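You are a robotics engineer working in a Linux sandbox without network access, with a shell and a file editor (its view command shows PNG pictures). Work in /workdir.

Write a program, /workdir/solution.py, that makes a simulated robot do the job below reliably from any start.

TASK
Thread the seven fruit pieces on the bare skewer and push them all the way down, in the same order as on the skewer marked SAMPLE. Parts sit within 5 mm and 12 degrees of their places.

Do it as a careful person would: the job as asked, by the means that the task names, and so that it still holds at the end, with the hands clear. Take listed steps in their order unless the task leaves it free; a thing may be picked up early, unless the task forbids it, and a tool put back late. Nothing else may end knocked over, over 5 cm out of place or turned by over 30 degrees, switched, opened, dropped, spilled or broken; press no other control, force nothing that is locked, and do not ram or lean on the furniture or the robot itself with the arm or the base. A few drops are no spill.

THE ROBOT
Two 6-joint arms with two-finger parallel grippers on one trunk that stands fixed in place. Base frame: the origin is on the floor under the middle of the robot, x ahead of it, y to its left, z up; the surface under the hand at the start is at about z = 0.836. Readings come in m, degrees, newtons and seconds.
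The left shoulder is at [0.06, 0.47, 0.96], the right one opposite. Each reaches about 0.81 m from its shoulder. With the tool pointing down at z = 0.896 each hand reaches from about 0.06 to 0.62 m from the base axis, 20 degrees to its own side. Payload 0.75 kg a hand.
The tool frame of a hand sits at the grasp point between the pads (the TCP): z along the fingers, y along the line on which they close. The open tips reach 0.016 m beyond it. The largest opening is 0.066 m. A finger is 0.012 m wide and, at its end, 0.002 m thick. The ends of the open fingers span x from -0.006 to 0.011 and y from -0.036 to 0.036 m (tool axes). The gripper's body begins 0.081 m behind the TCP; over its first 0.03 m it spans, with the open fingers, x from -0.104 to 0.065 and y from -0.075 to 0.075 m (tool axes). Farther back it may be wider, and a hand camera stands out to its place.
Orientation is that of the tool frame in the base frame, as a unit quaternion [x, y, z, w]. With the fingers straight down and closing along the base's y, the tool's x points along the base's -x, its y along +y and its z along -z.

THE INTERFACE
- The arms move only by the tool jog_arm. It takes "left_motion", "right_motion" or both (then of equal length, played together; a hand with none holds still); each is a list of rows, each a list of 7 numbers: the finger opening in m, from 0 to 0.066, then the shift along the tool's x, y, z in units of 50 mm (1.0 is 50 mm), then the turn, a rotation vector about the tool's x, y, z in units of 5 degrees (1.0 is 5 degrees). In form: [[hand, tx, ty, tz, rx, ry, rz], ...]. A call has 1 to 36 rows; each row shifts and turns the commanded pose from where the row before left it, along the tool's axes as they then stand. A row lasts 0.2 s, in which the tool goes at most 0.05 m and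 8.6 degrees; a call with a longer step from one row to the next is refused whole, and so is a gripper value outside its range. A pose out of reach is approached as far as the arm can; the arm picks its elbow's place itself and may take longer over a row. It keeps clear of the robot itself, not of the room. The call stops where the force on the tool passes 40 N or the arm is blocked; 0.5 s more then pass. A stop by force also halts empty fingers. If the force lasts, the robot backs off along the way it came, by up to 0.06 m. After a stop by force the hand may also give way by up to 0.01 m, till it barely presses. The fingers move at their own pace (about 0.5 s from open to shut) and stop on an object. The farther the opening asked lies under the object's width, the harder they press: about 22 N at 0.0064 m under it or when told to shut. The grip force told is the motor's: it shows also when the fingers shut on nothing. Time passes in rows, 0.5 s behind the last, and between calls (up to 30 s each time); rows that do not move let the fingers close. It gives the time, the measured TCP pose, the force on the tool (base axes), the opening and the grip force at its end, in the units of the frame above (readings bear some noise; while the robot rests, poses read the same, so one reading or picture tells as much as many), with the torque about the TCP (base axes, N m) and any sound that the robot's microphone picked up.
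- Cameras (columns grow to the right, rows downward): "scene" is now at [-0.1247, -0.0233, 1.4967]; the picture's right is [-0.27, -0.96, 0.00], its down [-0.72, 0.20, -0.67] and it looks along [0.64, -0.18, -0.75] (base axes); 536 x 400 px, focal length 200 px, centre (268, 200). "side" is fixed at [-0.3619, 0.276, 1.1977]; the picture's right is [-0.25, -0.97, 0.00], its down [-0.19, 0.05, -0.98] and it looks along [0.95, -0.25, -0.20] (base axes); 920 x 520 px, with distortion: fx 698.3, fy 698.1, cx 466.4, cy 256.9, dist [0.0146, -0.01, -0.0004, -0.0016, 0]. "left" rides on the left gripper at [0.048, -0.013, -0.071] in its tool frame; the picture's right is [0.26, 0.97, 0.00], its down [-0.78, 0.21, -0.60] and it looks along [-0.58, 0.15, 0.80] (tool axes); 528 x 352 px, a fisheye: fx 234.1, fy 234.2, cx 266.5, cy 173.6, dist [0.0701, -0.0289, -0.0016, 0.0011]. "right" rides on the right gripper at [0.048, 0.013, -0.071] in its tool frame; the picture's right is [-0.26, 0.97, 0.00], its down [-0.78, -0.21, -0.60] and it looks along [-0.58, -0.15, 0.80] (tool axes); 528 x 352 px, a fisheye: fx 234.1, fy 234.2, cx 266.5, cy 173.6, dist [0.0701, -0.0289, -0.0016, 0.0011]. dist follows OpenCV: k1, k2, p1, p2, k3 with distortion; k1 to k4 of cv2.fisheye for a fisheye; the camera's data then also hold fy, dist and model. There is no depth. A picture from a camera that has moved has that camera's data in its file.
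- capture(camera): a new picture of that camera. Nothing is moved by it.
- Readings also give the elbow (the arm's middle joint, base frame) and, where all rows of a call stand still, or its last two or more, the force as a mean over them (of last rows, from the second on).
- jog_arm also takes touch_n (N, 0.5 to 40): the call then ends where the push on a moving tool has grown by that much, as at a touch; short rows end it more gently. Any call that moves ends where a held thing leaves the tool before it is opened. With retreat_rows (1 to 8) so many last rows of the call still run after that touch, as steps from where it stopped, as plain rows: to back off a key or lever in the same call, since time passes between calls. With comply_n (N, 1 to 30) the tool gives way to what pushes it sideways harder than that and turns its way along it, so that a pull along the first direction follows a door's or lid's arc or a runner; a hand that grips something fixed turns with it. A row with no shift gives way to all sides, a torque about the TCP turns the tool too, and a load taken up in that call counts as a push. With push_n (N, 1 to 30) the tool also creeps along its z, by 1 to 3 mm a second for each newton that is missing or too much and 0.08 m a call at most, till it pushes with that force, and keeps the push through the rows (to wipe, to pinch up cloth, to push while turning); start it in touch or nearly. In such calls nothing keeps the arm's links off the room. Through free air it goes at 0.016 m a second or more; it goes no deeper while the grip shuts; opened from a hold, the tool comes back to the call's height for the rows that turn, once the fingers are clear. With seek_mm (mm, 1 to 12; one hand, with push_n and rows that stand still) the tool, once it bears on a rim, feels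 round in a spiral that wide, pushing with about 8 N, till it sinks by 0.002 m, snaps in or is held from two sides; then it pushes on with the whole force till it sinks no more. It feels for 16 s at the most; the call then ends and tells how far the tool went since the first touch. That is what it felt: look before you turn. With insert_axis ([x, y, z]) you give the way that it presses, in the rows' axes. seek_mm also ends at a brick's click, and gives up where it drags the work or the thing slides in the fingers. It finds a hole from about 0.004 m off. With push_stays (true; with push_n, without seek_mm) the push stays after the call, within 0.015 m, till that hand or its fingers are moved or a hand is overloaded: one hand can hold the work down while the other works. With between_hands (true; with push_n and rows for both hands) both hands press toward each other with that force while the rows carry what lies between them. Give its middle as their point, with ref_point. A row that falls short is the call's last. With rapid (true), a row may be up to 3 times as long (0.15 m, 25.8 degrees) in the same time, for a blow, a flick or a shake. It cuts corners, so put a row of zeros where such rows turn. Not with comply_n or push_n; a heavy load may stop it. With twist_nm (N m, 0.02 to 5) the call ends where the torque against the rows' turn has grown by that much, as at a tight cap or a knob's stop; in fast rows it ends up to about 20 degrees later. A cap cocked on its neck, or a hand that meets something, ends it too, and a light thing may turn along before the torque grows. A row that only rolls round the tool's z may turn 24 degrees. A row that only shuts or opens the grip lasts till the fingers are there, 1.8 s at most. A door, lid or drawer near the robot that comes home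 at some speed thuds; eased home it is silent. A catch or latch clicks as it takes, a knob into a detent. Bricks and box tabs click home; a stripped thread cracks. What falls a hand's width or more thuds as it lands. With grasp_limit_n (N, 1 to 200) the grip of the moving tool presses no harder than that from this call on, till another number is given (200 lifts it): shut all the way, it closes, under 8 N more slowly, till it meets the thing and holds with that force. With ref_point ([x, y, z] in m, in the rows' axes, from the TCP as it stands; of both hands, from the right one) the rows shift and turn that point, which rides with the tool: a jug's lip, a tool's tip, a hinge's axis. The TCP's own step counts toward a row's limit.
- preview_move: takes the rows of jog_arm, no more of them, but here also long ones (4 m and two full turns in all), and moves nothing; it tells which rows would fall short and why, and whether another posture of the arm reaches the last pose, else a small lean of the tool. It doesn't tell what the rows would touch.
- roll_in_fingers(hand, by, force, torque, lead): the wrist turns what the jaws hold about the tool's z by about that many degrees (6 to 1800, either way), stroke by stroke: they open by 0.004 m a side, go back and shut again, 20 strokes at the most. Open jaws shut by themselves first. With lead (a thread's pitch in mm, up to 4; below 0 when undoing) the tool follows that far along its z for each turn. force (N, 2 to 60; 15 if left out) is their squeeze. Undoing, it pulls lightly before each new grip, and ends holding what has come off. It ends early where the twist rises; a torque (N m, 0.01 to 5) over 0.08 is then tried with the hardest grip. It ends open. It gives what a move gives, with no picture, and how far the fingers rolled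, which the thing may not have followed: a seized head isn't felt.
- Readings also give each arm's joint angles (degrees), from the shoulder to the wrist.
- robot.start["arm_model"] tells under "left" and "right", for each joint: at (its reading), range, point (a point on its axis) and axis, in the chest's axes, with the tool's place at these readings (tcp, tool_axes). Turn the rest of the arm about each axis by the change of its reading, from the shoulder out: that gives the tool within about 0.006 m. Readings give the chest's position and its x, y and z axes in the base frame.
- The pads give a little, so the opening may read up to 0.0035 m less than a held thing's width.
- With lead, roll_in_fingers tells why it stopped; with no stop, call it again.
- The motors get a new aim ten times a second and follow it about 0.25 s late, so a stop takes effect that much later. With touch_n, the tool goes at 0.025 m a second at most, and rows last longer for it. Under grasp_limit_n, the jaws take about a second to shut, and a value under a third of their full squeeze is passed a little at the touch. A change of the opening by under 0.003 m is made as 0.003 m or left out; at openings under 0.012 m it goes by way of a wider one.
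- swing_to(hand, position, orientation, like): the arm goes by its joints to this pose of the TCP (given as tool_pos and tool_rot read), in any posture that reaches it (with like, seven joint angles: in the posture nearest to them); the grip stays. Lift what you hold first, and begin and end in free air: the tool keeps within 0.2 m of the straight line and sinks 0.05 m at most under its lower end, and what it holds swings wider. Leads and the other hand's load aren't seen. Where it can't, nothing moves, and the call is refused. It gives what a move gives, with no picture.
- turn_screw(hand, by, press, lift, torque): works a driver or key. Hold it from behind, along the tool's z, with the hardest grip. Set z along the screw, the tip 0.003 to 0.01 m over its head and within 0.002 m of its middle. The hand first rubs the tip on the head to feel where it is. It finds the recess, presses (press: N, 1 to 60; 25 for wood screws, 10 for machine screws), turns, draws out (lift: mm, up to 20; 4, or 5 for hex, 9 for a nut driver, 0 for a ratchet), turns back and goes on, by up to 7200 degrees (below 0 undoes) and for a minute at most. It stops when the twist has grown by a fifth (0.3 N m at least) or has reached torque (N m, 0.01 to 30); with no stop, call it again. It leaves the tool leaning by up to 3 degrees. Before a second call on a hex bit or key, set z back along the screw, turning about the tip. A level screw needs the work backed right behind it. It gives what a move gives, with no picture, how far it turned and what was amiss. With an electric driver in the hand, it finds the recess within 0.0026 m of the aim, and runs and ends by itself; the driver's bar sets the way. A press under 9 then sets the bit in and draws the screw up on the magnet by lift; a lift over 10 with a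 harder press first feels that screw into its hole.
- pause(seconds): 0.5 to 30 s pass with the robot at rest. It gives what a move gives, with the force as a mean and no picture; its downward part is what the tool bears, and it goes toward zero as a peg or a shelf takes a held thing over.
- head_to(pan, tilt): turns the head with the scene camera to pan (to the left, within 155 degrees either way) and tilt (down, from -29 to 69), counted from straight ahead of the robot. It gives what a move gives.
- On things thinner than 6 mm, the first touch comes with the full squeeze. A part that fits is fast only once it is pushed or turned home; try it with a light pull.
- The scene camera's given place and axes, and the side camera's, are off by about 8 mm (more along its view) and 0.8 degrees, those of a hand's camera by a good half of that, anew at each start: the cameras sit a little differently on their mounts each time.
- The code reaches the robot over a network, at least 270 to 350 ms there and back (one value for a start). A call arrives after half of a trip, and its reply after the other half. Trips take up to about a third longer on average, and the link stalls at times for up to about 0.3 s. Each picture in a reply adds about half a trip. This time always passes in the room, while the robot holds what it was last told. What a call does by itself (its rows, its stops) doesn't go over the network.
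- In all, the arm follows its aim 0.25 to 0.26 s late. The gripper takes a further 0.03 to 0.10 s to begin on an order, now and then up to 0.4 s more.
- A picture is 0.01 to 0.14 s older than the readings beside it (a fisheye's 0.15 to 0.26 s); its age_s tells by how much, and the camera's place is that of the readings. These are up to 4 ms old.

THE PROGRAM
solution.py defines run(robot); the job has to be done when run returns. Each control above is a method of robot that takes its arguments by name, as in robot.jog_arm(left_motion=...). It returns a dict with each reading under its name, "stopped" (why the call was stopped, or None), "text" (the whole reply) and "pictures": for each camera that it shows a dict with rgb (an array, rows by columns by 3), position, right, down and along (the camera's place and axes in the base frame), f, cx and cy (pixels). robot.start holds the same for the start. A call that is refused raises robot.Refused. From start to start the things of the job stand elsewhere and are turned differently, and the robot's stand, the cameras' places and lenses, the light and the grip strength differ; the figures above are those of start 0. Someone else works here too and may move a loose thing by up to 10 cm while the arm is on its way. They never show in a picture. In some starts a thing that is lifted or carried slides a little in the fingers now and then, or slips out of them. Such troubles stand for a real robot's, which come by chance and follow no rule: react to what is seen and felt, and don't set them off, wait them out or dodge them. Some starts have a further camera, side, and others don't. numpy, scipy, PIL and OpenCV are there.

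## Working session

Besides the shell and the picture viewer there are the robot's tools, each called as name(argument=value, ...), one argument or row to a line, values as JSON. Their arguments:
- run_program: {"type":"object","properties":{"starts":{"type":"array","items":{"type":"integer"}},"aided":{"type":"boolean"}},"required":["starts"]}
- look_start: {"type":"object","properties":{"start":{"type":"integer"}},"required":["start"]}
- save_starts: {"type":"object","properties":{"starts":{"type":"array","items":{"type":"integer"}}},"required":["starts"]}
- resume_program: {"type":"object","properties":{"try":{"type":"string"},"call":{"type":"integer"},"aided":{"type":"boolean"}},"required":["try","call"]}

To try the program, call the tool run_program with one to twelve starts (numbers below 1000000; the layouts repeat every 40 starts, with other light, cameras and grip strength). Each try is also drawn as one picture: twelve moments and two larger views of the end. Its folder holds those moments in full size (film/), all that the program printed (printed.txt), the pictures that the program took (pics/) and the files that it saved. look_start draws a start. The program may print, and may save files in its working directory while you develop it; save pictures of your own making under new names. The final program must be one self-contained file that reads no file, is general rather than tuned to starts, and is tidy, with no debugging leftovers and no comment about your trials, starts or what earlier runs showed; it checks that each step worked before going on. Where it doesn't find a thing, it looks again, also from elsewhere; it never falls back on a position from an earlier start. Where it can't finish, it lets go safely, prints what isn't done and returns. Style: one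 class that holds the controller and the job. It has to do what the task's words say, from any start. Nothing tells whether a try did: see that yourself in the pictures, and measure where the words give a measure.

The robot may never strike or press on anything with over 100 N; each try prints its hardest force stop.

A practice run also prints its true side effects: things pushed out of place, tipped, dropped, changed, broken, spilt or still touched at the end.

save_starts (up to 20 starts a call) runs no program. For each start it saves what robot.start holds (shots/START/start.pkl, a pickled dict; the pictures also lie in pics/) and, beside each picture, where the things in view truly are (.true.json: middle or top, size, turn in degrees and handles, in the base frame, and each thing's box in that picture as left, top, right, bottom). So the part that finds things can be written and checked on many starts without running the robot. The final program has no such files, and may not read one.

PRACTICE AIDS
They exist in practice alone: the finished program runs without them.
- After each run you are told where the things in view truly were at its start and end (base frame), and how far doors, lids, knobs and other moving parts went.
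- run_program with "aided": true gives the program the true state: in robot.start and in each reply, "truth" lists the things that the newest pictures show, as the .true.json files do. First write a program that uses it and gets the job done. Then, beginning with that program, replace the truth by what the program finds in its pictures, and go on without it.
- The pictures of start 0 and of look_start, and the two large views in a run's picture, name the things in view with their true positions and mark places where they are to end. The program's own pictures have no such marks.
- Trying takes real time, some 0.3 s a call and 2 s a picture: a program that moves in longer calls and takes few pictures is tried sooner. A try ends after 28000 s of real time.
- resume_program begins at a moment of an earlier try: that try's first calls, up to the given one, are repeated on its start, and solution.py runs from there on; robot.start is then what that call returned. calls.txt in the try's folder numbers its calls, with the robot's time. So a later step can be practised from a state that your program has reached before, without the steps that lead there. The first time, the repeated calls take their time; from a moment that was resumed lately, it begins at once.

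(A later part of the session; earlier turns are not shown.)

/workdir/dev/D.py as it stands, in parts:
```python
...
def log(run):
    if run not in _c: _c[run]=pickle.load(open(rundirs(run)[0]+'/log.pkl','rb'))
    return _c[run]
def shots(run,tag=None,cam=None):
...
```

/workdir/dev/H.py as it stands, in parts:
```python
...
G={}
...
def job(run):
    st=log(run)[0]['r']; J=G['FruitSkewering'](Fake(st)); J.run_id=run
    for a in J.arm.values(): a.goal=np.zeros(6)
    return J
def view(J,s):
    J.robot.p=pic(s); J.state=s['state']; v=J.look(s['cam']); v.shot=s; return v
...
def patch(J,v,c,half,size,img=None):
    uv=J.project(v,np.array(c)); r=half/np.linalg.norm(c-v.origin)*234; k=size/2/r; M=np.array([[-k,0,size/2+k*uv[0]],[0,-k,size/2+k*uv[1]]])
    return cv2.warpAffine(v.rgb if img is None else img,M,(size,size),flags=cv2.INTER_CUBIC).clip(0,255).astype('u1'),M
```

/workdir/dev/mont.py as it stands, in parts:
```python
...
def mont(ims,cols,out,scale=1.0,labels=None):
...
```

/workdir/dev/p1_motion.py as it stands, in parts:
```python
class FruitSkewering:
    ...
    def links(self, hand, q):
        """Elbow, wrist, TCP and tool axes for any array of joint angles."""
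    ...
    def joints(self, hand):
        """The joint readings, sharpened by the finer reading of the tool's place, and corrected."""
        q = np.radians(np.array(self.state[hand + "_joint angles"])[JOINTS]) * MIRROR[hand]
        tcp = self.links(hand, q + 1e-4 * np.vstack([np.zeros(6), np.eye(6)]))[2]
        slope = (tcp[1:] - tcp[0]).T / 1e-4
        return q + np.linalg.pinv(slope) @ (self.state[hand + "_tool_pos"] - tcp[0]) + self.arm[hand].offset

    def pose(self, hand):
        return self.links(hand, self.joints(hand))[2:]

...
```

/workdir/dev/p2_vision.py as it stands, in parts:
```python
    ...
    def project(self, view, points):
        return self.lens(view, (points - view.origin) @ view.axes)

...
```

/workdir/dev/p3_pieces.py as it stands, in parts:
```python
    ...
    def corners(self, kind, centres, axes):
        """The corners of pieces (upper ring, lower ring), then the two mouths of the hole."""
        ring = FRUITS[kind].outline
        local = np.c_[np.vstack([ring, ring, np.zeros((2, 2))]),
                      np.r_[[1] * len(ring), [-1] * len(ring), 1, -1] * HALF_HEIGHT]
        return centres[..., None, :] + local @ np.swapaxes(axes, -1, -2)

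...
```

View /workdir/runs/019_start0/film.png

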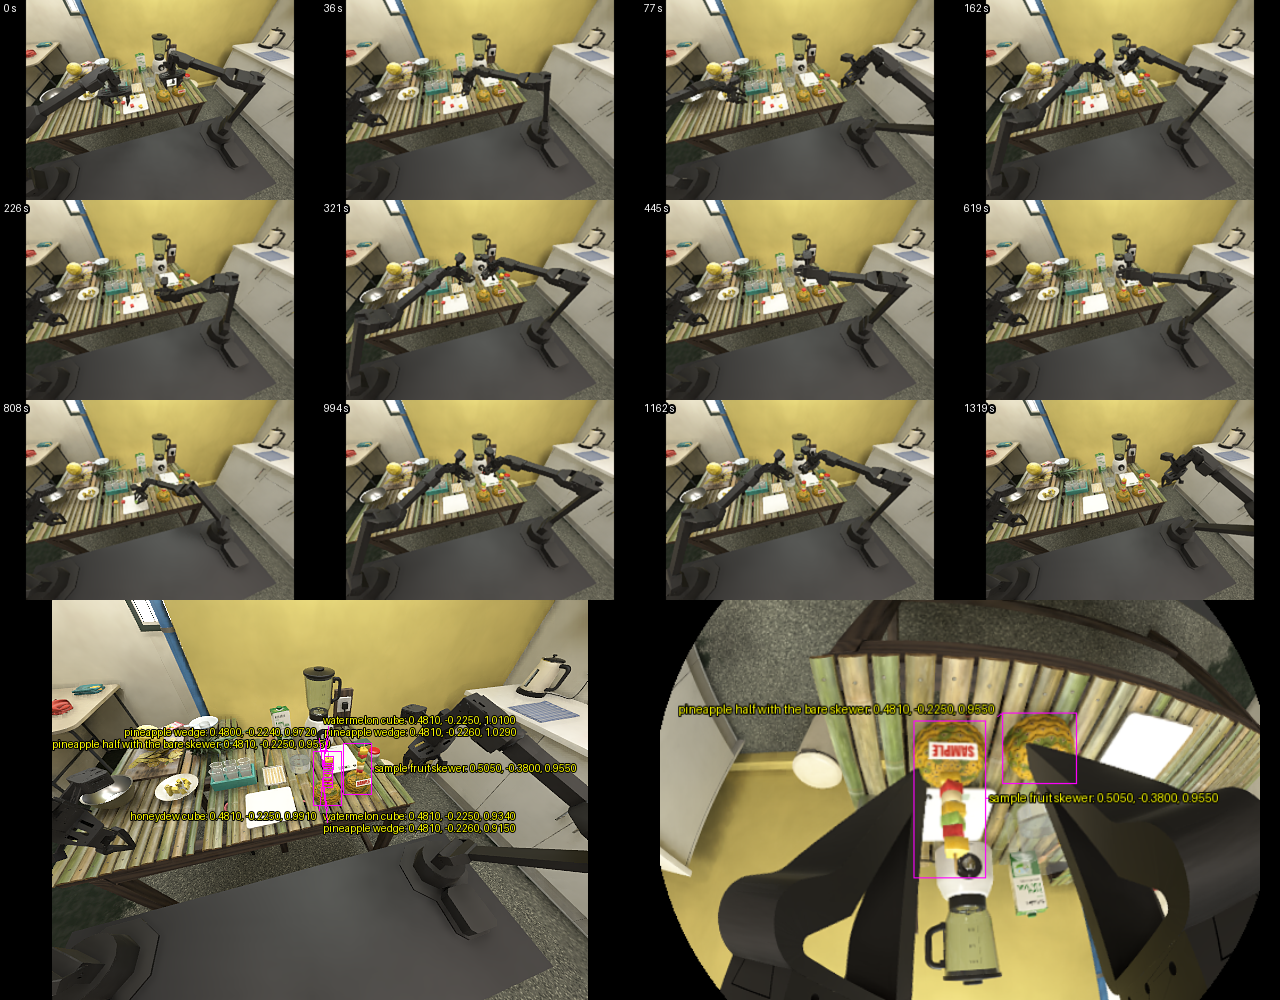

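```bash
cd /workdir/dev; sed -i "s/'p4_survey.py')):/'p4_survey.py','p5_job.py')):/" H.py; cat > L.py <<'E'
"""timeline of a logged run"""
from H import *
def tl(r,a=0,b=99999,moves=False):
    J=job(r); T=None; deg=np.degrees
    def i(v): return '['+' '.join(f'{x:.1f}' for x in np.asarray(v)*1000)+']'
    line=''
    for e in log(r):
        if e.get('r',{}).get('truth'): T=e['r']['truth']
        if not a<=e['n']<=b: continue
        t=e.get('tag')
        if e['call']=='note':
            if t=='step': print(line); j=e['job']; line=f"--{e['n']} n{j['threaded']} "
            elif t=='setback': line+=' !!'+e['why']
            elif t=='grasp': g=e['grasp']; line+=f" G{g.hand[0]}{deg(np.arccos(-g.axes[2,2])):.0f}/{deg(np.arctan2(-g.axes[0,1],g.axes[1,1])):.0f}"
            elif t=='fit':
                f=e['fit']; loc=(f.centre-e['tcp'])@e['tool']; line+=f" |{e['shot']}{e['hand'][0]} q{f.quality:.2f} t{deg(np.arccos(abs(f.axes[2,2]))):.0f}"+(i(loc-G['HOLD_POINT']) if np.linalg.norm(loc)<.03 else '')+(f" z{f.centre[2]*1000:.0f}" if e['who']=='see_held_piece' else '')
            elif t=='shaft': line+=f" s{e['quality']:.2f}"
            elif t=='aim': line+=' A'+i(e['shift'][:2])
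        elif e['call']=='jog_arm':
            if e['r']['stopped']: line+=f" STOP@{e['n']}"
            if 'set_fingers' in e['stack']: h='left' if 'left_motion' in e['args'] else 'right'; line+=f" w{e['r'][h+'_grip_width']*1000:.0f}"
            elif 'settle' in e['stack']: line+='.'
    print(line)
if __name__=='__main__': tl(sys.argv[1],*map(int,sys.argv[2:]))
E
python3 L.py 19s0 | cut -c1-700; python3 L.py 19s20 | cut -c1-500
```

```text
--4 n0 
--40 n0  |43r q1.24 t3 Gr35/110 |45r q1.31 t4 Gr35/108... |49r q1.27 t1[-0.7 -0.6 0.9] Gr35/110 w31 |52r q0.93 t5[-3.9 0.1 0.4]
--52 n0 ..... |62r q0.89 t4[-2.6 0.5 -1.6] |63l q0.61 t6 z1091 s0.44 s0.44 A[6.2 0.2].... |68r q0.88 t5[-2.4 0.6 -1.9] |69l q0.64 t7 z1089 s0.42 s0.41 A[-0.8 -0.2]..... |75r q0.88 t5[-2.4 0.6 -1.8] |76l q0.64 t6 z1089 s0.41 s0.43 A[1.1 -0.7].. |79r q0.89 t5[-2.4 0.6 -2.0] |80l q0.66 t7 z1088 s0.43 s0.44 A[-0.3 0.0] |82r q0.92 t4[-2.6 0.6 -1.6] |83l q0.68 t5 z1070 A[-0.1 -1.6] |85r q0.97 t4[-2.1 1.0 -2.6] |86l q0.64 t4 z1034 w53
--88 n0 . |92r q1.06 t3. |94r q1.04 t3 w40
--102 n1  |104r q1.43 t2 Gr35/12 |106r q1.45 t2 Gr35/14.. |109r q1.32 t1[1.9 -0.0 -0.0] Gr35/12 w26 |112r q1.02 t0[-2.3 -0.2 -1.6]
--112 n1 .. |119r q1.03 t0[-2.1 0.0 -1.5] |120l q0.87 t3 z1089 s0.37 s0.43 A[1.5 1.0]..... |126r q1.03 t2[-2.0 0.2 -1.8] |127l q0.92 t3 z1089 s0.37 s0.42 A[-1.1 0.3]..... |133r q1.03 t0[-2.1 0.1 -1.5] |134l q0.94 t2 z1089 s0.37 s0.45 A[0.4 1.4].... |139r q1.02 t2[-2.4 -0.1 -1.1] |140l q0.93 t2 z1088 s0.38 s0.44 A[0.2 -0.3] |142r q1.03 t0[-2.1 -0.0 -1.5] |143l q0.80 t2 z1068 A[2.0 -0.0] |145r q1.04 t0[-1.6 0.8 -2.5] |146l q0.76 t2 z1040 w48
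--148 n1 .. |153r q1.37 t1 w40
--162 n2  |164r q0.76 t3 Gr40/42 |166r q0.86 t2 Gr40/44.. |169r q0.77 t3[0.1 -1.5 -1.0] Gr40/46 w28 |172r q0.57 t2[-1.6 0.4 -2.3]
--172 n2 .... |181r q0.65 t1[-2.1 -0.3 -1.7] |182l q0.50 t1 z1086 s0.39 s0.46 A[-2.3 -1.2]..... |188r q0.66 t1[-2.0 -0.5 -1.7] |189l q0.60 t4 z1090 s0.38 s0.46 A[1.2 1.9]... |193r q0.66 t1[-2.3 -0.6 -1.4] |194l q0.61 t2 z1091 s0.38 s0.46 A[0.4 -0.3] |196r q0.66 t1[-2.1 -0.5 -1.6] |197l q0.70 t1 z1075 A[0.7 -0.8] |199r q0.72 t2[-1.3 -0.0 -3.0] |200l q0.55 t2 z1041 w50
--202 n2 .. |207r q0.77 t1 w40
--217 n3  |219r q1.31 t1 Gr45/10 |221r q1.30 t3 Gr45/10..... |227r q1.19 t2[1.5 -2.9 4.9] Gr45/10..... |233r q0.93 t9[-1.3 -1.9 2.9] Gr45/12.... |238r q0.86 t10[2.6 1.1 4.6] Gr45/12 w31 |241r q0.76 t8[-0.6 -0.1 2.5]
--241 n3 ..... |251r q0.85 t3[-0.3 -0.3 3.2] |252l q0.52 t3 z1093 s0.45 s0.37 A[5.2 4.9]..... |258r q0.86 t3[-0.4 -1.6 3.1] |259l q0.65 t3 z1095 s0.45 s0.39 A[-0.8 -0.2]..... |265r q0.86 t3[-0.6 -0.2 3.7] |266l q0.76 t4 z1095 s0.46 s0.38 A[1.8 0.6].. |269r q0.87 t5[-0.1 -1.8 2.9] |270l q0.65 t5 z1096 s0.45 s0.38 A[-1.0 1.6]... |274r q0.89 t5[-0.1 -2.0 2.9] |275l q0.70 t5 z1094 s0.45 s0.39 A[0.2 -0.3] |277r q0.88 t5[-0.3 -2.3 2.0] |278l q0.67 t3 z1075 A[1.6 -0.7] |280r q0.73 t16[-2.3 -4.1 -2.6] |281l q0.55 t17 z1043 w52
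--283 n3 .... |290r q0.85 t4..... |296r q0.98 t2 w40
--306 n4  |308r q1.23 t3 Gr50/88 |310r q1.05 t3 Gr50/88..... |316r q0.62 t13[-6.5 -4.1 -0.2] Gr45/76.. |319r q0.77 t4[0.6 -5.7 4.2] Gr45/70... |323r q0.61 t10[-5.3 -7.7 3.3] Gr50/62.... |328r q0.73 t8[-0.3 -5.4 1.1] Gr50/54 !!the fingers did not get round the honeydew
--329 n4  |331r q1.17 t3 Gr45/68 |333r q1.06 t4 Gr45/66. |335r q0.71 t7[-4.4 -2.1 1.8] Gr45/64. |337r q0.66 t16[2.8 -2.2 0.4] Gr45/62..... |343r q0.66 t24[-0.4 -6.0 2.6] Gl30/-106 !!the fingers did not get round the honeydew
--344 n4  |346r q1.10 t6 Gl35/-22 |349l q1.22 t1 Gl35/-26. |351l q1.21 t1[1.9 -0.3 4.6] Gl35/-28 w26 |354l q0.95 t4[-1.5 0.1 3.9]
--354 n4 . w48
--359 n4  |362r q1.21 t2 Gr45/40 |364r q1.24 t2 Gr40/38.... |369r q1.16 t0[-1.6 -0.2 0.1] Gr40/38 w26 |372r q0.79 t14[-4.8 -0.3 6.3]
--372 n4 . w48
--377 n4  |379r q1.14 t4 Gr40/104 |381r q1.28 t2 Gr40/104. |383r q1.05 t1[-2.2 -0.1 -1.4] Gr40/106. |385r q1.14 t1[0.1 -0.8 0.4] Gr40/104 w26 |388r q0.81 t2[-1.5 -0.3 0.6]
--388 n4 ..... |398r q0.89 t1[-0.3 -0.2 -1.4] |399l q0.81 t2 z1091 s0.37 s0.41 A[-5.7 -3.5]..... |405r q0.89 t1[-0.3 0.1 -1.5] |406l q0.87 t2 z1092 s0.41 s0.39 A[0.6 0.6] |408r q0.91 t2[-0.1 -0.0 -1.6] |409l q0.84 t1 z1072 A[0.3 -1.6] |411r q0.94 t1[0.1 0.6 -2.1] |412l q0.80 t1 z1040 w48
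--414 n4 .... |421r q1.01 t1 w40
--430 n5  |432r q1.31 t4 Gr50/74 |434r q1.21 t2 Gr50/74... |438r q1.21 t2[-0.4 -1.8 -1.4] Gr50/74 w26 |441r q0.79 t4[-3.7 -0.4 0.5]
--441 n5 ..... |451r q0.77 t6[-4.9 -0.6 4.2] |452l q0.86 t7 z1088 s0.39 s0.36 A[0.8 0.7]..... |458r q0.80 t5[-4.8 -0.2 4.2] |459l q0.89 t6 z1088 s0.42 s0.35 A[-1.6 0.7]..... |465r q0.79 t6[-4.9 -0.1 4.2] |466l q0.92 t7 z1088 s0.39 s0.35 A[1.7 -1.8]..... |472r q0.80 t5[-4.9 -0.2 4.2] |473l q0.91 t6 z1088 s0.41 s0.38 A[-1.7 -0.6]..... |479r q0.81 t5[-4.8 -0.1 4.0] |480l q0.89 t6 z1089 s0.40 s0.36 A[-1.1 1.0]... |484r q0.81 t5[-4.6 -0.1 3.7] |485l q0.91 t6 z1088 s0.40 s0.35 A[0.3 -0.1] |487r q0.81 t6[-5.0 -0.0 4.3] |488l q0.81 t5 z1069 A[-0.5 -2.2] |490r q0.82 t5[-5.4 -0.5 4.9] |491l q0.77 t3 z1037 w48
--493 n5 .. |498r q1.08 t2... |502r q1.18 t1 w40
--511 n6  |514l q1.27 t3 Gl25/-36 |516l q1.30 t5 Gl25/-38..... |522l q1.25 t3[1.0 -0.9 0.4] Gl25/-38 w31 |525l q1.10 t3[-1.7 -0.8 1.2]
--525 n6 . w53
--530 n6  |533r q1.28 t2 Gr40/102 |535r q1.29 t3 Gr40/102..... |541r q1.09 t2[2.2 1.6 1.3] Gr40/102... |545r q1.11 t3[0.8 -0.1 0.9] Gr40/102 w31 |548r q0.81 t1[-0.7 0.6 -3.4]
--548 n6 ..... |558r q0.79 t16[-2.3 0.1 4.9] |559l q0.51 t13 z1089 s0.42 s0.41 A[-3.2 -0.4] !!the pineapple turned in the fingers w31
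--561 n6 . w53
--567 n6  |569r q1.32 t2 Gr35/40 |571r q1.29 t1 Gr35/40.. |574r q1.25 t1[-0.4 0.4 0.0] Gr35/40 w31 |577r q0.93 t1[-2.9 0.8 -1.8]
--577 n6 ..... |587r q0.87 t4[-3.4 0.8 -1.1] |588l q0.58 t3 z1088 s0.38 s0.39 A[-8.7 -4.9]..... |594r q0.86 t3[-3.5 1.0 -1.0] |595l q0.66 t4 z1088 s0.42 s0.41 A[0.4 -1.3]..... |601r q0.86 t4[-3.6 0.7 -0.7] |602l q0.66 t4 z1088 s0.43 s0.41 A[1.6 0.0]..... |608r q0.85 t4[-4.4 0.5 0.5] |609l q0.68 t3 z1089 s0.45 s0.37 A[-2.4 -0.5]..... |615r q0.87 t3[-3.6 1.0 -0.9] |616l q0.70 t2 z1089 s0.42 s0.40 A[0.5 -0.8] |618r q0.85 t4[-4.0 0.9 -0.1] |619l q0.64 t4 z1065 A[-1.1 -2.2] |621r q0.89 t4[-3.5 1.4 -1.5] |622l q0.62 t2 z1041 w53
--624 n6 .. |629r q1.16 t1 w40

--4 n0 
--40 n0  |43l q0.62 t42 !!no way to grasp the pineapple
--43 n0  |46r q1.09 t20 Gr25/58 |48r q1.13 t21 Gr25/58.. |51r q0.89 t35[0.8 -2.5 3.8] Gr20/58.. |54r q0.88 t41[0.2 -0.2 0.3] Gr15/58 w31 |57r q0.81 t27[-4.1 -2.8 -3.3]
--57 n0 . w53
--62 n0  |64r q1.36 t5 Gr40/56 |66r q1.27 t1 Gr40/54..... |72r q1.01 t2[-1.5 -2.3 -0.9] Gr40/52... |76r q0.98 t2[-1.3 -1.8 -0.2] Gr40/50 w31 |79r q0.74 t4[-3.5 -2.2 0.3]
--79 n0 .. |86r q0.95 t2[-3.4 -2.4 0.8] |87l q0.59 t6 z1092 s0.49 s0.24 A[7.5 1.5]..... |93r q0.96 t2[-3.3 -2.3 0.6] |94l q0.65 t5 z1091 s0.49 s0.25 A[-0.1 -1.1].... |99r q0.96 t2[-3.1 -1.7 0.4] |100l q0.69 t3 z1091 s0.50 s0.26 A[0.2 -0.7] |102r q0.95 t2[-3.2 -1.8 0.6] |103l q0.52 t2 z1078 A[0.7 -1.5] |105r q0.92 t3[-3.1 -2.3 -0.4] |106l q0.46 t3 z1053 w52
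--108 n0 .. |113r q1.02 t3.. |116r q0.97 t3 w40
--125 n1  |127r q1.45 t4 Gr35/38 |129r q1.41 t1 Gr35/38.. |132r q1.28 t3[-1.1 -0.3 -0.3] Gr35/38 w26 |135r q1.12 t1[-3.5 -0.9 0.2]
--135 n1 ..... |145r q1.08 t1[-4.0 -1.1 0.5] |146l q0.83 t2 z1093 s0.50 s0.30 A[0.1 -0.2] |148r q1.09 t2[-3.9 -1.0 0.6] |149l q0.74 t1 z1074 A[1.2 -0.2] |151r q1.07 t2[-3.5 -0.3 -0.2] |152l q0.81 t2 z1039 w48
--154 n1 . |158r q1.16 t1.. |161r q1.23 t1 w40
--169 n2  |171r q0.93 t18 !!no banana where one was seen
--171 n2 
--173 n2  |175r q0.30 t3 !!no banana where one was seen
--175 n2 
--177 n2  |180l q0.45 t90 !!no banana where one was seen
--180 n2 
--183 n2  |185r q0.99 t1 Gr45/70 |187r q0.55 t4 Gr45/70.. |190r q0.45 t3[-2.5 -4.4 1.6] Gr45/68..... |196r q0.39 t9[-2.1 -5.4 -2.5] Gr45/64..... |202r q0.28 t12[-1.3 7.2 -0.5] !!the fingers did not get round the banana
```

```bash
cd /workdir/dev; cat >> H.py <<'E'
def jview(r,n):
    """job and view as they were at call n of a logged run"""
    s=[s for s in shots(r) if s['n']==n][0]; J=job(r)
    st=[e for e in log(r) if e.get('tag')=='step' and e['n']<n][-1]['job']; vars(J).update(__import__('copy').deepcopy(st))
    for h,a in s['arm'].items(): vars(J.arm[h]).update(a)
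    return J,view(J,s)
def notes(r,tag): return [e for e in log(r) if e['call']=='note' and e['tag']==tag]
def sheet(items,cols=4,half=.045,size=260,out='/workdir/v.png'):
    ims=[];lab=[]
    for r,n in items:
        J,v=jview(r,n); F=[e['fit'] for e in notes(r,'fit') if e['shot']==n]; f=F[-1]
        im,M=patch(J,v,f.centre,half,size); uv=J.project(v,J.corners(f.kind,f.centre,f.axes)); q=((uv@M[:,:2].T+M[:,2])*16).round().astype(np.int32); k=(len(q)-2)//2
        cv2.polylines(im,[cv2.convexHull(q),q[:k] if f.axes[:,2]@(v.origin-f.centre)>0 else q[k:-2]],True,(0,0,255),1,cv2.LINE_AA,4)
        ims.append(im); lab.append(f'{r}:{n}{v.hand[0]} q{f.quality:.2f}')
    mont(ims,cols,out,1,lab)
E
python3 -c "
from H import *
sheet([('19s0',n) for n in (227,233,238,310,316,319,323,335,343,372,558,63)]+[('19s20',n) for n in (171,175,190,196)])
for r,a,b in (('19s0',308,329),('19s20',185,203),('19s0',45,53)):
  J=job(r)
  for e in log(r):
    if a<=e['n']<=b and e['call']=='jog_arm':
        J.state=e['r']; J.arm['right'].offset=e['arm']['right']['offset']; p=J.pose('right')[0]; g=J.links('right',e['arm']['right']['goal'])[2]
        print(e['n'],e['stack'][1][:7],(g*1000).round(1),'miss',((p-g)*1000).round(1),np.degrees(J.joints('right')-e['arm']['right']['goal']).round(1),e['r']['right_wrist_force'])
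"
```

```text
309 travel [434.4 141.1 889.4] miss [-0.3  0.5  1.5] [ 0.   0.1 -0.4 -0.2  0.3  0.2] [0.6, 0.0, 1.8]
311 settle [433.7 142.  858.9] miss [-1.1  2.   1.7] [ 0.2  0.1 -0.4  0.  -0.   0. ] [0.6, 0.4, 2.1]
312 settle [434.7 140.3 857.3] miss [-0.9  0.8  2.1] [ 0.1 -0.3  0.1 -0.1 -0.1  0.1] [1.0, 1.0, 1.8]
313 settle [434.6 141.1 856.8] miss [-2.5  1.8 -1.1] [ 0.3  0.2 -0.3 -0.2  0.1  0.1] [-2.1, -2.3, 3.0]
314 settle [436.  140.3 859.6] miss [-0.9  1.1 -2.2] [ 0.1  0.6 -0.8 -0.2  0.4  0.3] [0.8, 1.9, 1.1]
315 settle [434.8 140.9 861. ] miss [ 0.2  0.  -4.3] [-0.   0.5 -0.3  0.1  0.  -0.1] [-0.6, -3.0, 4.6]
317 settle [437.8 145.8 862.3] miss [0.1 1.3 1.1] [ 0.   0.5 -1.3 -0.3  0.8  0.4] [0.7, 1.1, 0.8]
318 settle [437.7 144.7 861.3] miss [-0.2  1.2  1.6] [ 0.   0.3 -0.9 -0.1  0.6  0.2] [1.0, 1.3, 0.9]
320 settle [442.9 147.2 859.6] miss [-0.   1.4  2.3] [ 0.1  0.1 -0.6 -0.4  0.2  0.4] [0.9, 2.1, 1.3]
321 settle [443.  145.9 857.5] miss [-0.3  1.8 -0.4] [ 0.1  0.4 -0.7 -0.3  0.1  0.3] [1.1, 0.2, 3.3]
322 settle [443.2 145.5 859.7] miss [-1.1  1.6  0.9] [ 0.2  0.  -0.2 -0.3 -0.1  0.3] [-1.0, -0.8, 1.4]
324 settle [450.2 149.7 861.4] miss [-1.4  1.9  0.9] [ 0.2  0.  -0.1 -0.3 -0.3  0. ] [0.8, 0.4, 1.2]
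325 settle [451.4 148.  860.6] miss [-0.3  1.8 -0.3] [ 0.1  0.5 -0.9  0.2  0.4 -0.3] [0.8, 1.0, 0.7]
326 settle [450.6 147.9 861.6] miss [-0.6 -0.4  0.9] [-0.1 -0.2  0.3  1.   0.1 -1.1] [1.1, 0.1, 0.9]
327 settle [450.7 149.8 860.6] miss [-0.7 -0.  -0.9] [-0.   0.   0.1  0.6  0.  -0.6] [-0.9, -2.0, 1.9]
329 glide [450.7 149.8 908. ] miss [ 0.5  1.3 -1.1] [-0.1  0.7 -1.3  0.4  0.8 -0.7] [1.0, 0.0, -2.9]
186 travel [378.2 173.6 891.7] miss [ -0.1  -0.1 -13.4] [ 0.   1.8 -1.6 -0.4  1.2  0.7] [1.8, 2.3, -0.1]
188 settle [384.5 180.7 859.4] miss [2.7 1.4 1.4] [-0.2  0.9 -1.9  0.2  1.   0.2] [-0.4, -2.2, 6.3]
189 settle [382.1 179.4 858.2] miss [2.2 1.2 2.8] [-0.1  0.5 -1.6 -0.3  0.9  0.5] [-0.1, -0.4, 2.0]
191 settle [389.3 181.9 861.6] miss [-1.3  1.8 -0. ] [ 0.2  0.8 -1.8 -0.3  1.4  0.5] [0.3, -0.4, 1.5]
192 settle [390.5 180.3 861.7] miss [-2.2  2.2 -0.5] [ 0.2  0.6 -1.2 -0.1  0.8  0.4] [0.8, 0.9, 2.0]
193 settle [391.4 179.8 862.1] miss [-2.2  3.2  0.1] [ 0.3  0.9 -2.  -0.5  1.2  0.7] [0.5, 0.8, 1.5]
194 settle [391.5 178.8 861.6] miss [-1.2  2.7 -0.7] [ 0.2  0.9 -1.8 -0.1  0.9  0.3] [-1.8, -2.3, 2.0]
195 settle [390.6 179.2 862.3] miss [-1.5  2.6 -0.5] [ 0.2  0.8 -1.5  0.1  0.8  0.3] [0.2, -0.8, 2.1]
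197 settle [393.5 179.7 865.1] miss [-0.8  2.5  0. ] [ 0.2  1.  -2.  -0.5  1.2  0.4] [-0.6, -0.1, 1.8]
198 settle [394.2 177.5 865. ] miss [-0.8  2.  -2.6] [ 0.2  1.2 -2.1 -0.3  1.4  0.5] [1.1, 1.0, 0.8]
199 settle [394.3 177.7 867.4] miss [-1.4  2.6 -0.9] [ 0.2  1.1 -2.1 -0.2  1.4  0.5] [1.4, 1.8, 0.9]
200 settle [394.8 177.2 866.1] miss [-2.4  2.4 -4.4] [ 0.3  1.4 -2.3 -0.1  1.7  0.4] [-0.6, -0.5, 0.5]
201 settle [395.8 177.3 869.2] miss [-0.6  1.2 -1.8] [ 0.   0.9 -1.7  0.3  1.3 -0.1] [-0.6, -0.9, 1.5]
46 settle [413.8 -22.  868. ] miss [-0.7  0.  -1.5] [ 0.1  0.   0.3  0.1 -0.3  0. ] [-1.5, -1.5, 1.0]
47 settle [414.5 -22.  869.3] miss [-0.   1.2  0.2] [ 0.1 -0.1  0.1  0.1 -0.4  0.2] [0.4, 1.5, 1.5]
48 settle [413.9 -23.1 867.9] miss [0.1 0.3 0.7] [ 0.1 -0.1  0.  -0.1 -0.1  0.3] [0.1, 0.7, 1.2]
50 set_fin [413.9 -23.1 867.9] miss [-2.2 -0.7 -2.9] [ 0.1  0.1  0.5  0.1 -0.1 -0.1] [0.1, -1.3, 2.6]
51 glide [413.9 -23.1 912.9] miss [-0.9 -0.2 -2.6] [ 0.1  0.1  0.3 -0.2 -0.2 -0.2] [0.7, -0.7, -2.7]
53 travel [ 467.1 -230.8 1120.7] miss [ 2.2  0.5 -2.5] [-0.   0.6 -0.4 -0.2  0.1 -0.1] [3.6, 2.2, 1.9]
```

View /workdir/v.png

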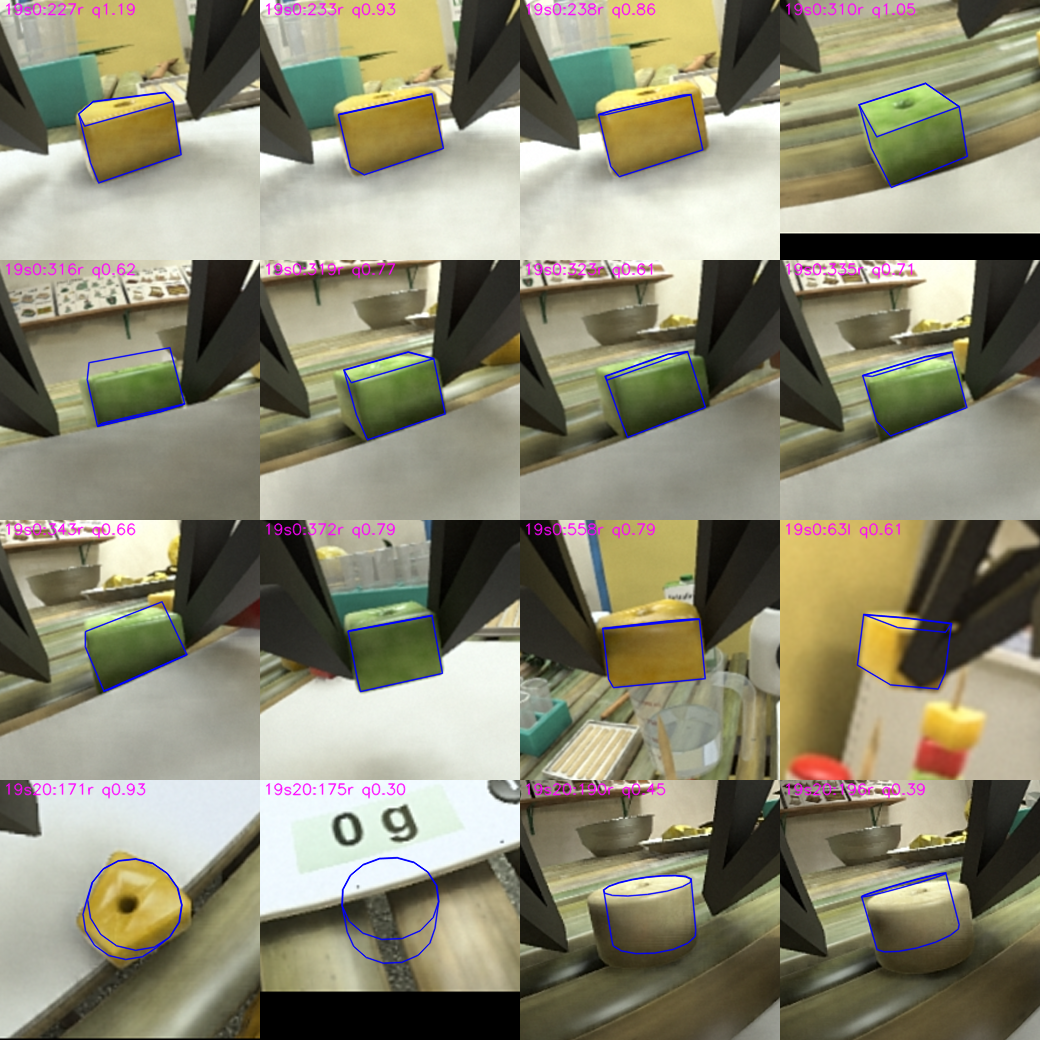

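```bash
cd /workdir/dev; cat > t_cr.py <<'E'
from H import *
rs=sys.argv[1:]
for r in rs:
  J=job(r); prev=None; out=[]; cam=[]; S=[]
  for e in log(r):
    if e['call']=='capture':
        h=e['args']['camera']; st=e['state']; R=Rot.from_quat(st[h+'_tool_rot']).as_matrix(); cam.append(np.r_[h=='left',(np.array(e['cams'][h]['position'])-st[h+'_tool_pos'])@R*1000])
    if e['call']=='jog_arm':
        h='left' if 'left_motion' in e['args'] else 'right'; J.arm[h].offset=e['arm'][h]['offset']; J.state=e['r']; q=J.joints(h); p=J.pose(h)[0]
        if e['stack'][1]=='set_fingers' and h=='right':
            J.state=prev['r']; q0=J.joints(h); p0=J.pose(h)[0]
            if len(out)<14: out.append(f"{e['n']} {e['stack'][2][:6]} dp{((p-p0)*1000).round(1)} dq{np.degrees(q-q0).round(1)} way{e['arm'][h]['way'].astype(int)} dt{e['r']['clock']-prev['r']['clock']:.1f}")
        if e['stack'][1]=='settle' and e['stack'][2]=='thread': S.append((e['n'],np.degrees(q-e['arm'][h]['goal']),p-J.links(h,e['arm'][h]['goal'])[2],e['arm'][h]['way']))
        prev=e
  cam=np.array(cam); print(r,'camera place spread',cam[cam[:,0]==0].std(0)); print('\n'.join(out))
  Q=np.array([s[1] for s in S]);P=np.array([s[2] for s in S])*1000; print('settle dq mean',Q.mean(0),'std',Q.std(0),'dp',P.mean(0),P.std(0),'succ diff',np.diff(P,axis=0).std(0)/1.41,np.diff(Q,axis=0).std(0)/1.41)
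for s in S[:12]: print(s[0],s[1].round(2),(s[2]*1000).round(1),s[3])
E
python3 t_cr.py 19s0
```

```text
19s0 camera place spread [0.    0.607 0.376 0.514]
50 pick_u dp[-2.3 -1.  -3.6] dq[ 0.   0.2  0.4  0.2  0.  -0.4] way[ 1  1  1  1 -1 -1] dt4.3
87 thread dp[-0.9  1.5 -3.9] dq[ 0.   0.3  0.2  0.6 -0.1 -0.5] way[ 1  1  1  1 -1 -1] dt3.1
101 leave_ dp[0.2 0.7 0.6] dq[-0.  -0.1 -0.2  0.3 -0.1 -0.3] way[ 1 -1 -1  1  1 -1] dt1.6
110 pick_u dp[-1.  -0.3 -3.8] dq[ 0.   0.3  0.1  0.1 -0.1  0. ] way[ 1  1  1 -1 -1  1] dt4.1
147 thread dp[ 0.2  0.1 -5.5] dq[ 0.1  0.5  0.2 -0.2 -0.   0.1] way[ 1  1  1  1 -1  1] dt3.1
161 leave_ dp[ 0.3 -0.2  1.8] dq[ 0.  -0.1 -0.2  0.3  0.3 -0.7] way[ 1 -1 -1  1  1 -1] dt1.7
170 pick_u dp[-1.1  0.8 -2.3] dq[ 0.1  0.1  0.2  0.1 -0.3  0.1] way[ 1  1  1  1 -1  1] dt4.9
201 thread dp[-0.2 -0.7 -5.6] dq[-0.   0.4  0.4 -0.2 -0.1  0.2] way[ 1  1  1  1 -1  1] dt3.1
216 leave_ dp[-0.2  1.4  2. ] dq[ 0.  -0.3 -0.1  0.2 -0.4 -0.4] way[ 1 -1 -1  1  1 -1] dt1.7
239 pick_u dp[-1.1  1.6 -3.1] dq[ 0.1  0.4 -0.1 -0.  -0.2  0.2] way[ 1  1  1 -1 -1  1] dt4.5
282 thread dp[-1.1  0.6 -5.7] dq[-0.1  0.4  0.4  1.7 -0.2 -1.1] way[ 1  1  1 -1 -1  1] dt3.1
305 leave_ dp[0.3 0.3 1.2] dq[ 0.  -0.1 -0.2  0.1  0.  -0.4] way[ 1 -1 -1  1  1 -1] dt2.1
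370 pick_u dp[-1.8  0.2 -2. ] dq[ 0.1  0.1  0.2  0.3 -0.2  0.1] way[ 1  1  1 -1 -1  1] dt4.1
376 lay_do dp[-0.4 -0.1 -1.9] dq[ 0.   0.1  0.4 -0.7 -0.4  0.7] way[ 1  1  1 -1 -1  1] dt1.6
settle dq mean [-0.102  0.453 -0.354  0.208 -0.011 -0.389] std [0.254 0.195 0.235 0.388 0.246 0.481] dp [ 2.042  0.73  -1.092] [1.202 1.081 1.759] succ diff [0.575 0.64  0.693] [0.12  0.117 0.19  0.262 0.206 0.243]
57 [ 0.11  0.52  0.32  0.09 -0.74  0.07] [ 1.6  2.4 -5.3] [ 1. -1.  1.  1. -1.  1.]
58 [-0.13  0.45  0.08  0.19 -0.2  -0.24] [ 1.6  0.3 -3.9] [ 1. -1.  1.  1. -1.  1.]
59 [-0.04  0.67 -0.53 -0.08  0.27 -0.09] [ 2.2  0.7 -2.3] [ 1. -1.  1.  1. -1.  1.]
60 [ 0.2   0.31  0.1  -0.18 -0.22  0.18] [ 0.4  1.6 -2.8] [ 1. -1.  1.  1. -1.  1.]
61 [ 0.04  0.49 -0.21 -0.    0.09 -0.16] [ 1.1  1.1 -2.7] [ 1. -1.  1.  1. -1.  1.]
64 [-0.09  0.21  0.23  0.17 -0.08 -0.33] [ 0.2 -0.1 -3.2] [ 1. -1.  1.  1. -1.  1.]
65 [ 0.09  0.42 -0.07 -0.11 -0.11 -0.06] [ 1.1  1.1 -2.8] [ 1. -1.  1.  1. -1.  1.]
66 [ 0.08  0.55 -0.43 -0.25  0.46  0.03] [ 1.   0.4 -2.4] [ 1. -1.  1.  1. -1.  1.]
67 [ 0.1   0.42 -0.09 -0.32 -0.04  0.06] [ 1.3  0.6 -2.8] [ 1. -1.  1.  1. -1.  1.]
70 [-0.01  0.33  0.02  0.28 -0.18 -0.05] [ 0.7  1.3 -2.5] [ 1. -1.  1.  1. -1.  1.]
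71 [ 0.34  0.54 -0.18 -0.46 -0.05  0.27] [ 1.   2.2 -3.1] [ 1. -1.  1.  1. -1.  1.]
72 [ 0.1   0.43 -0.08 -0.23 -0.03  0.18] [ 1.2  0.8 -3. ] [ 1. -1.  1.  1. -1.  1.]
```

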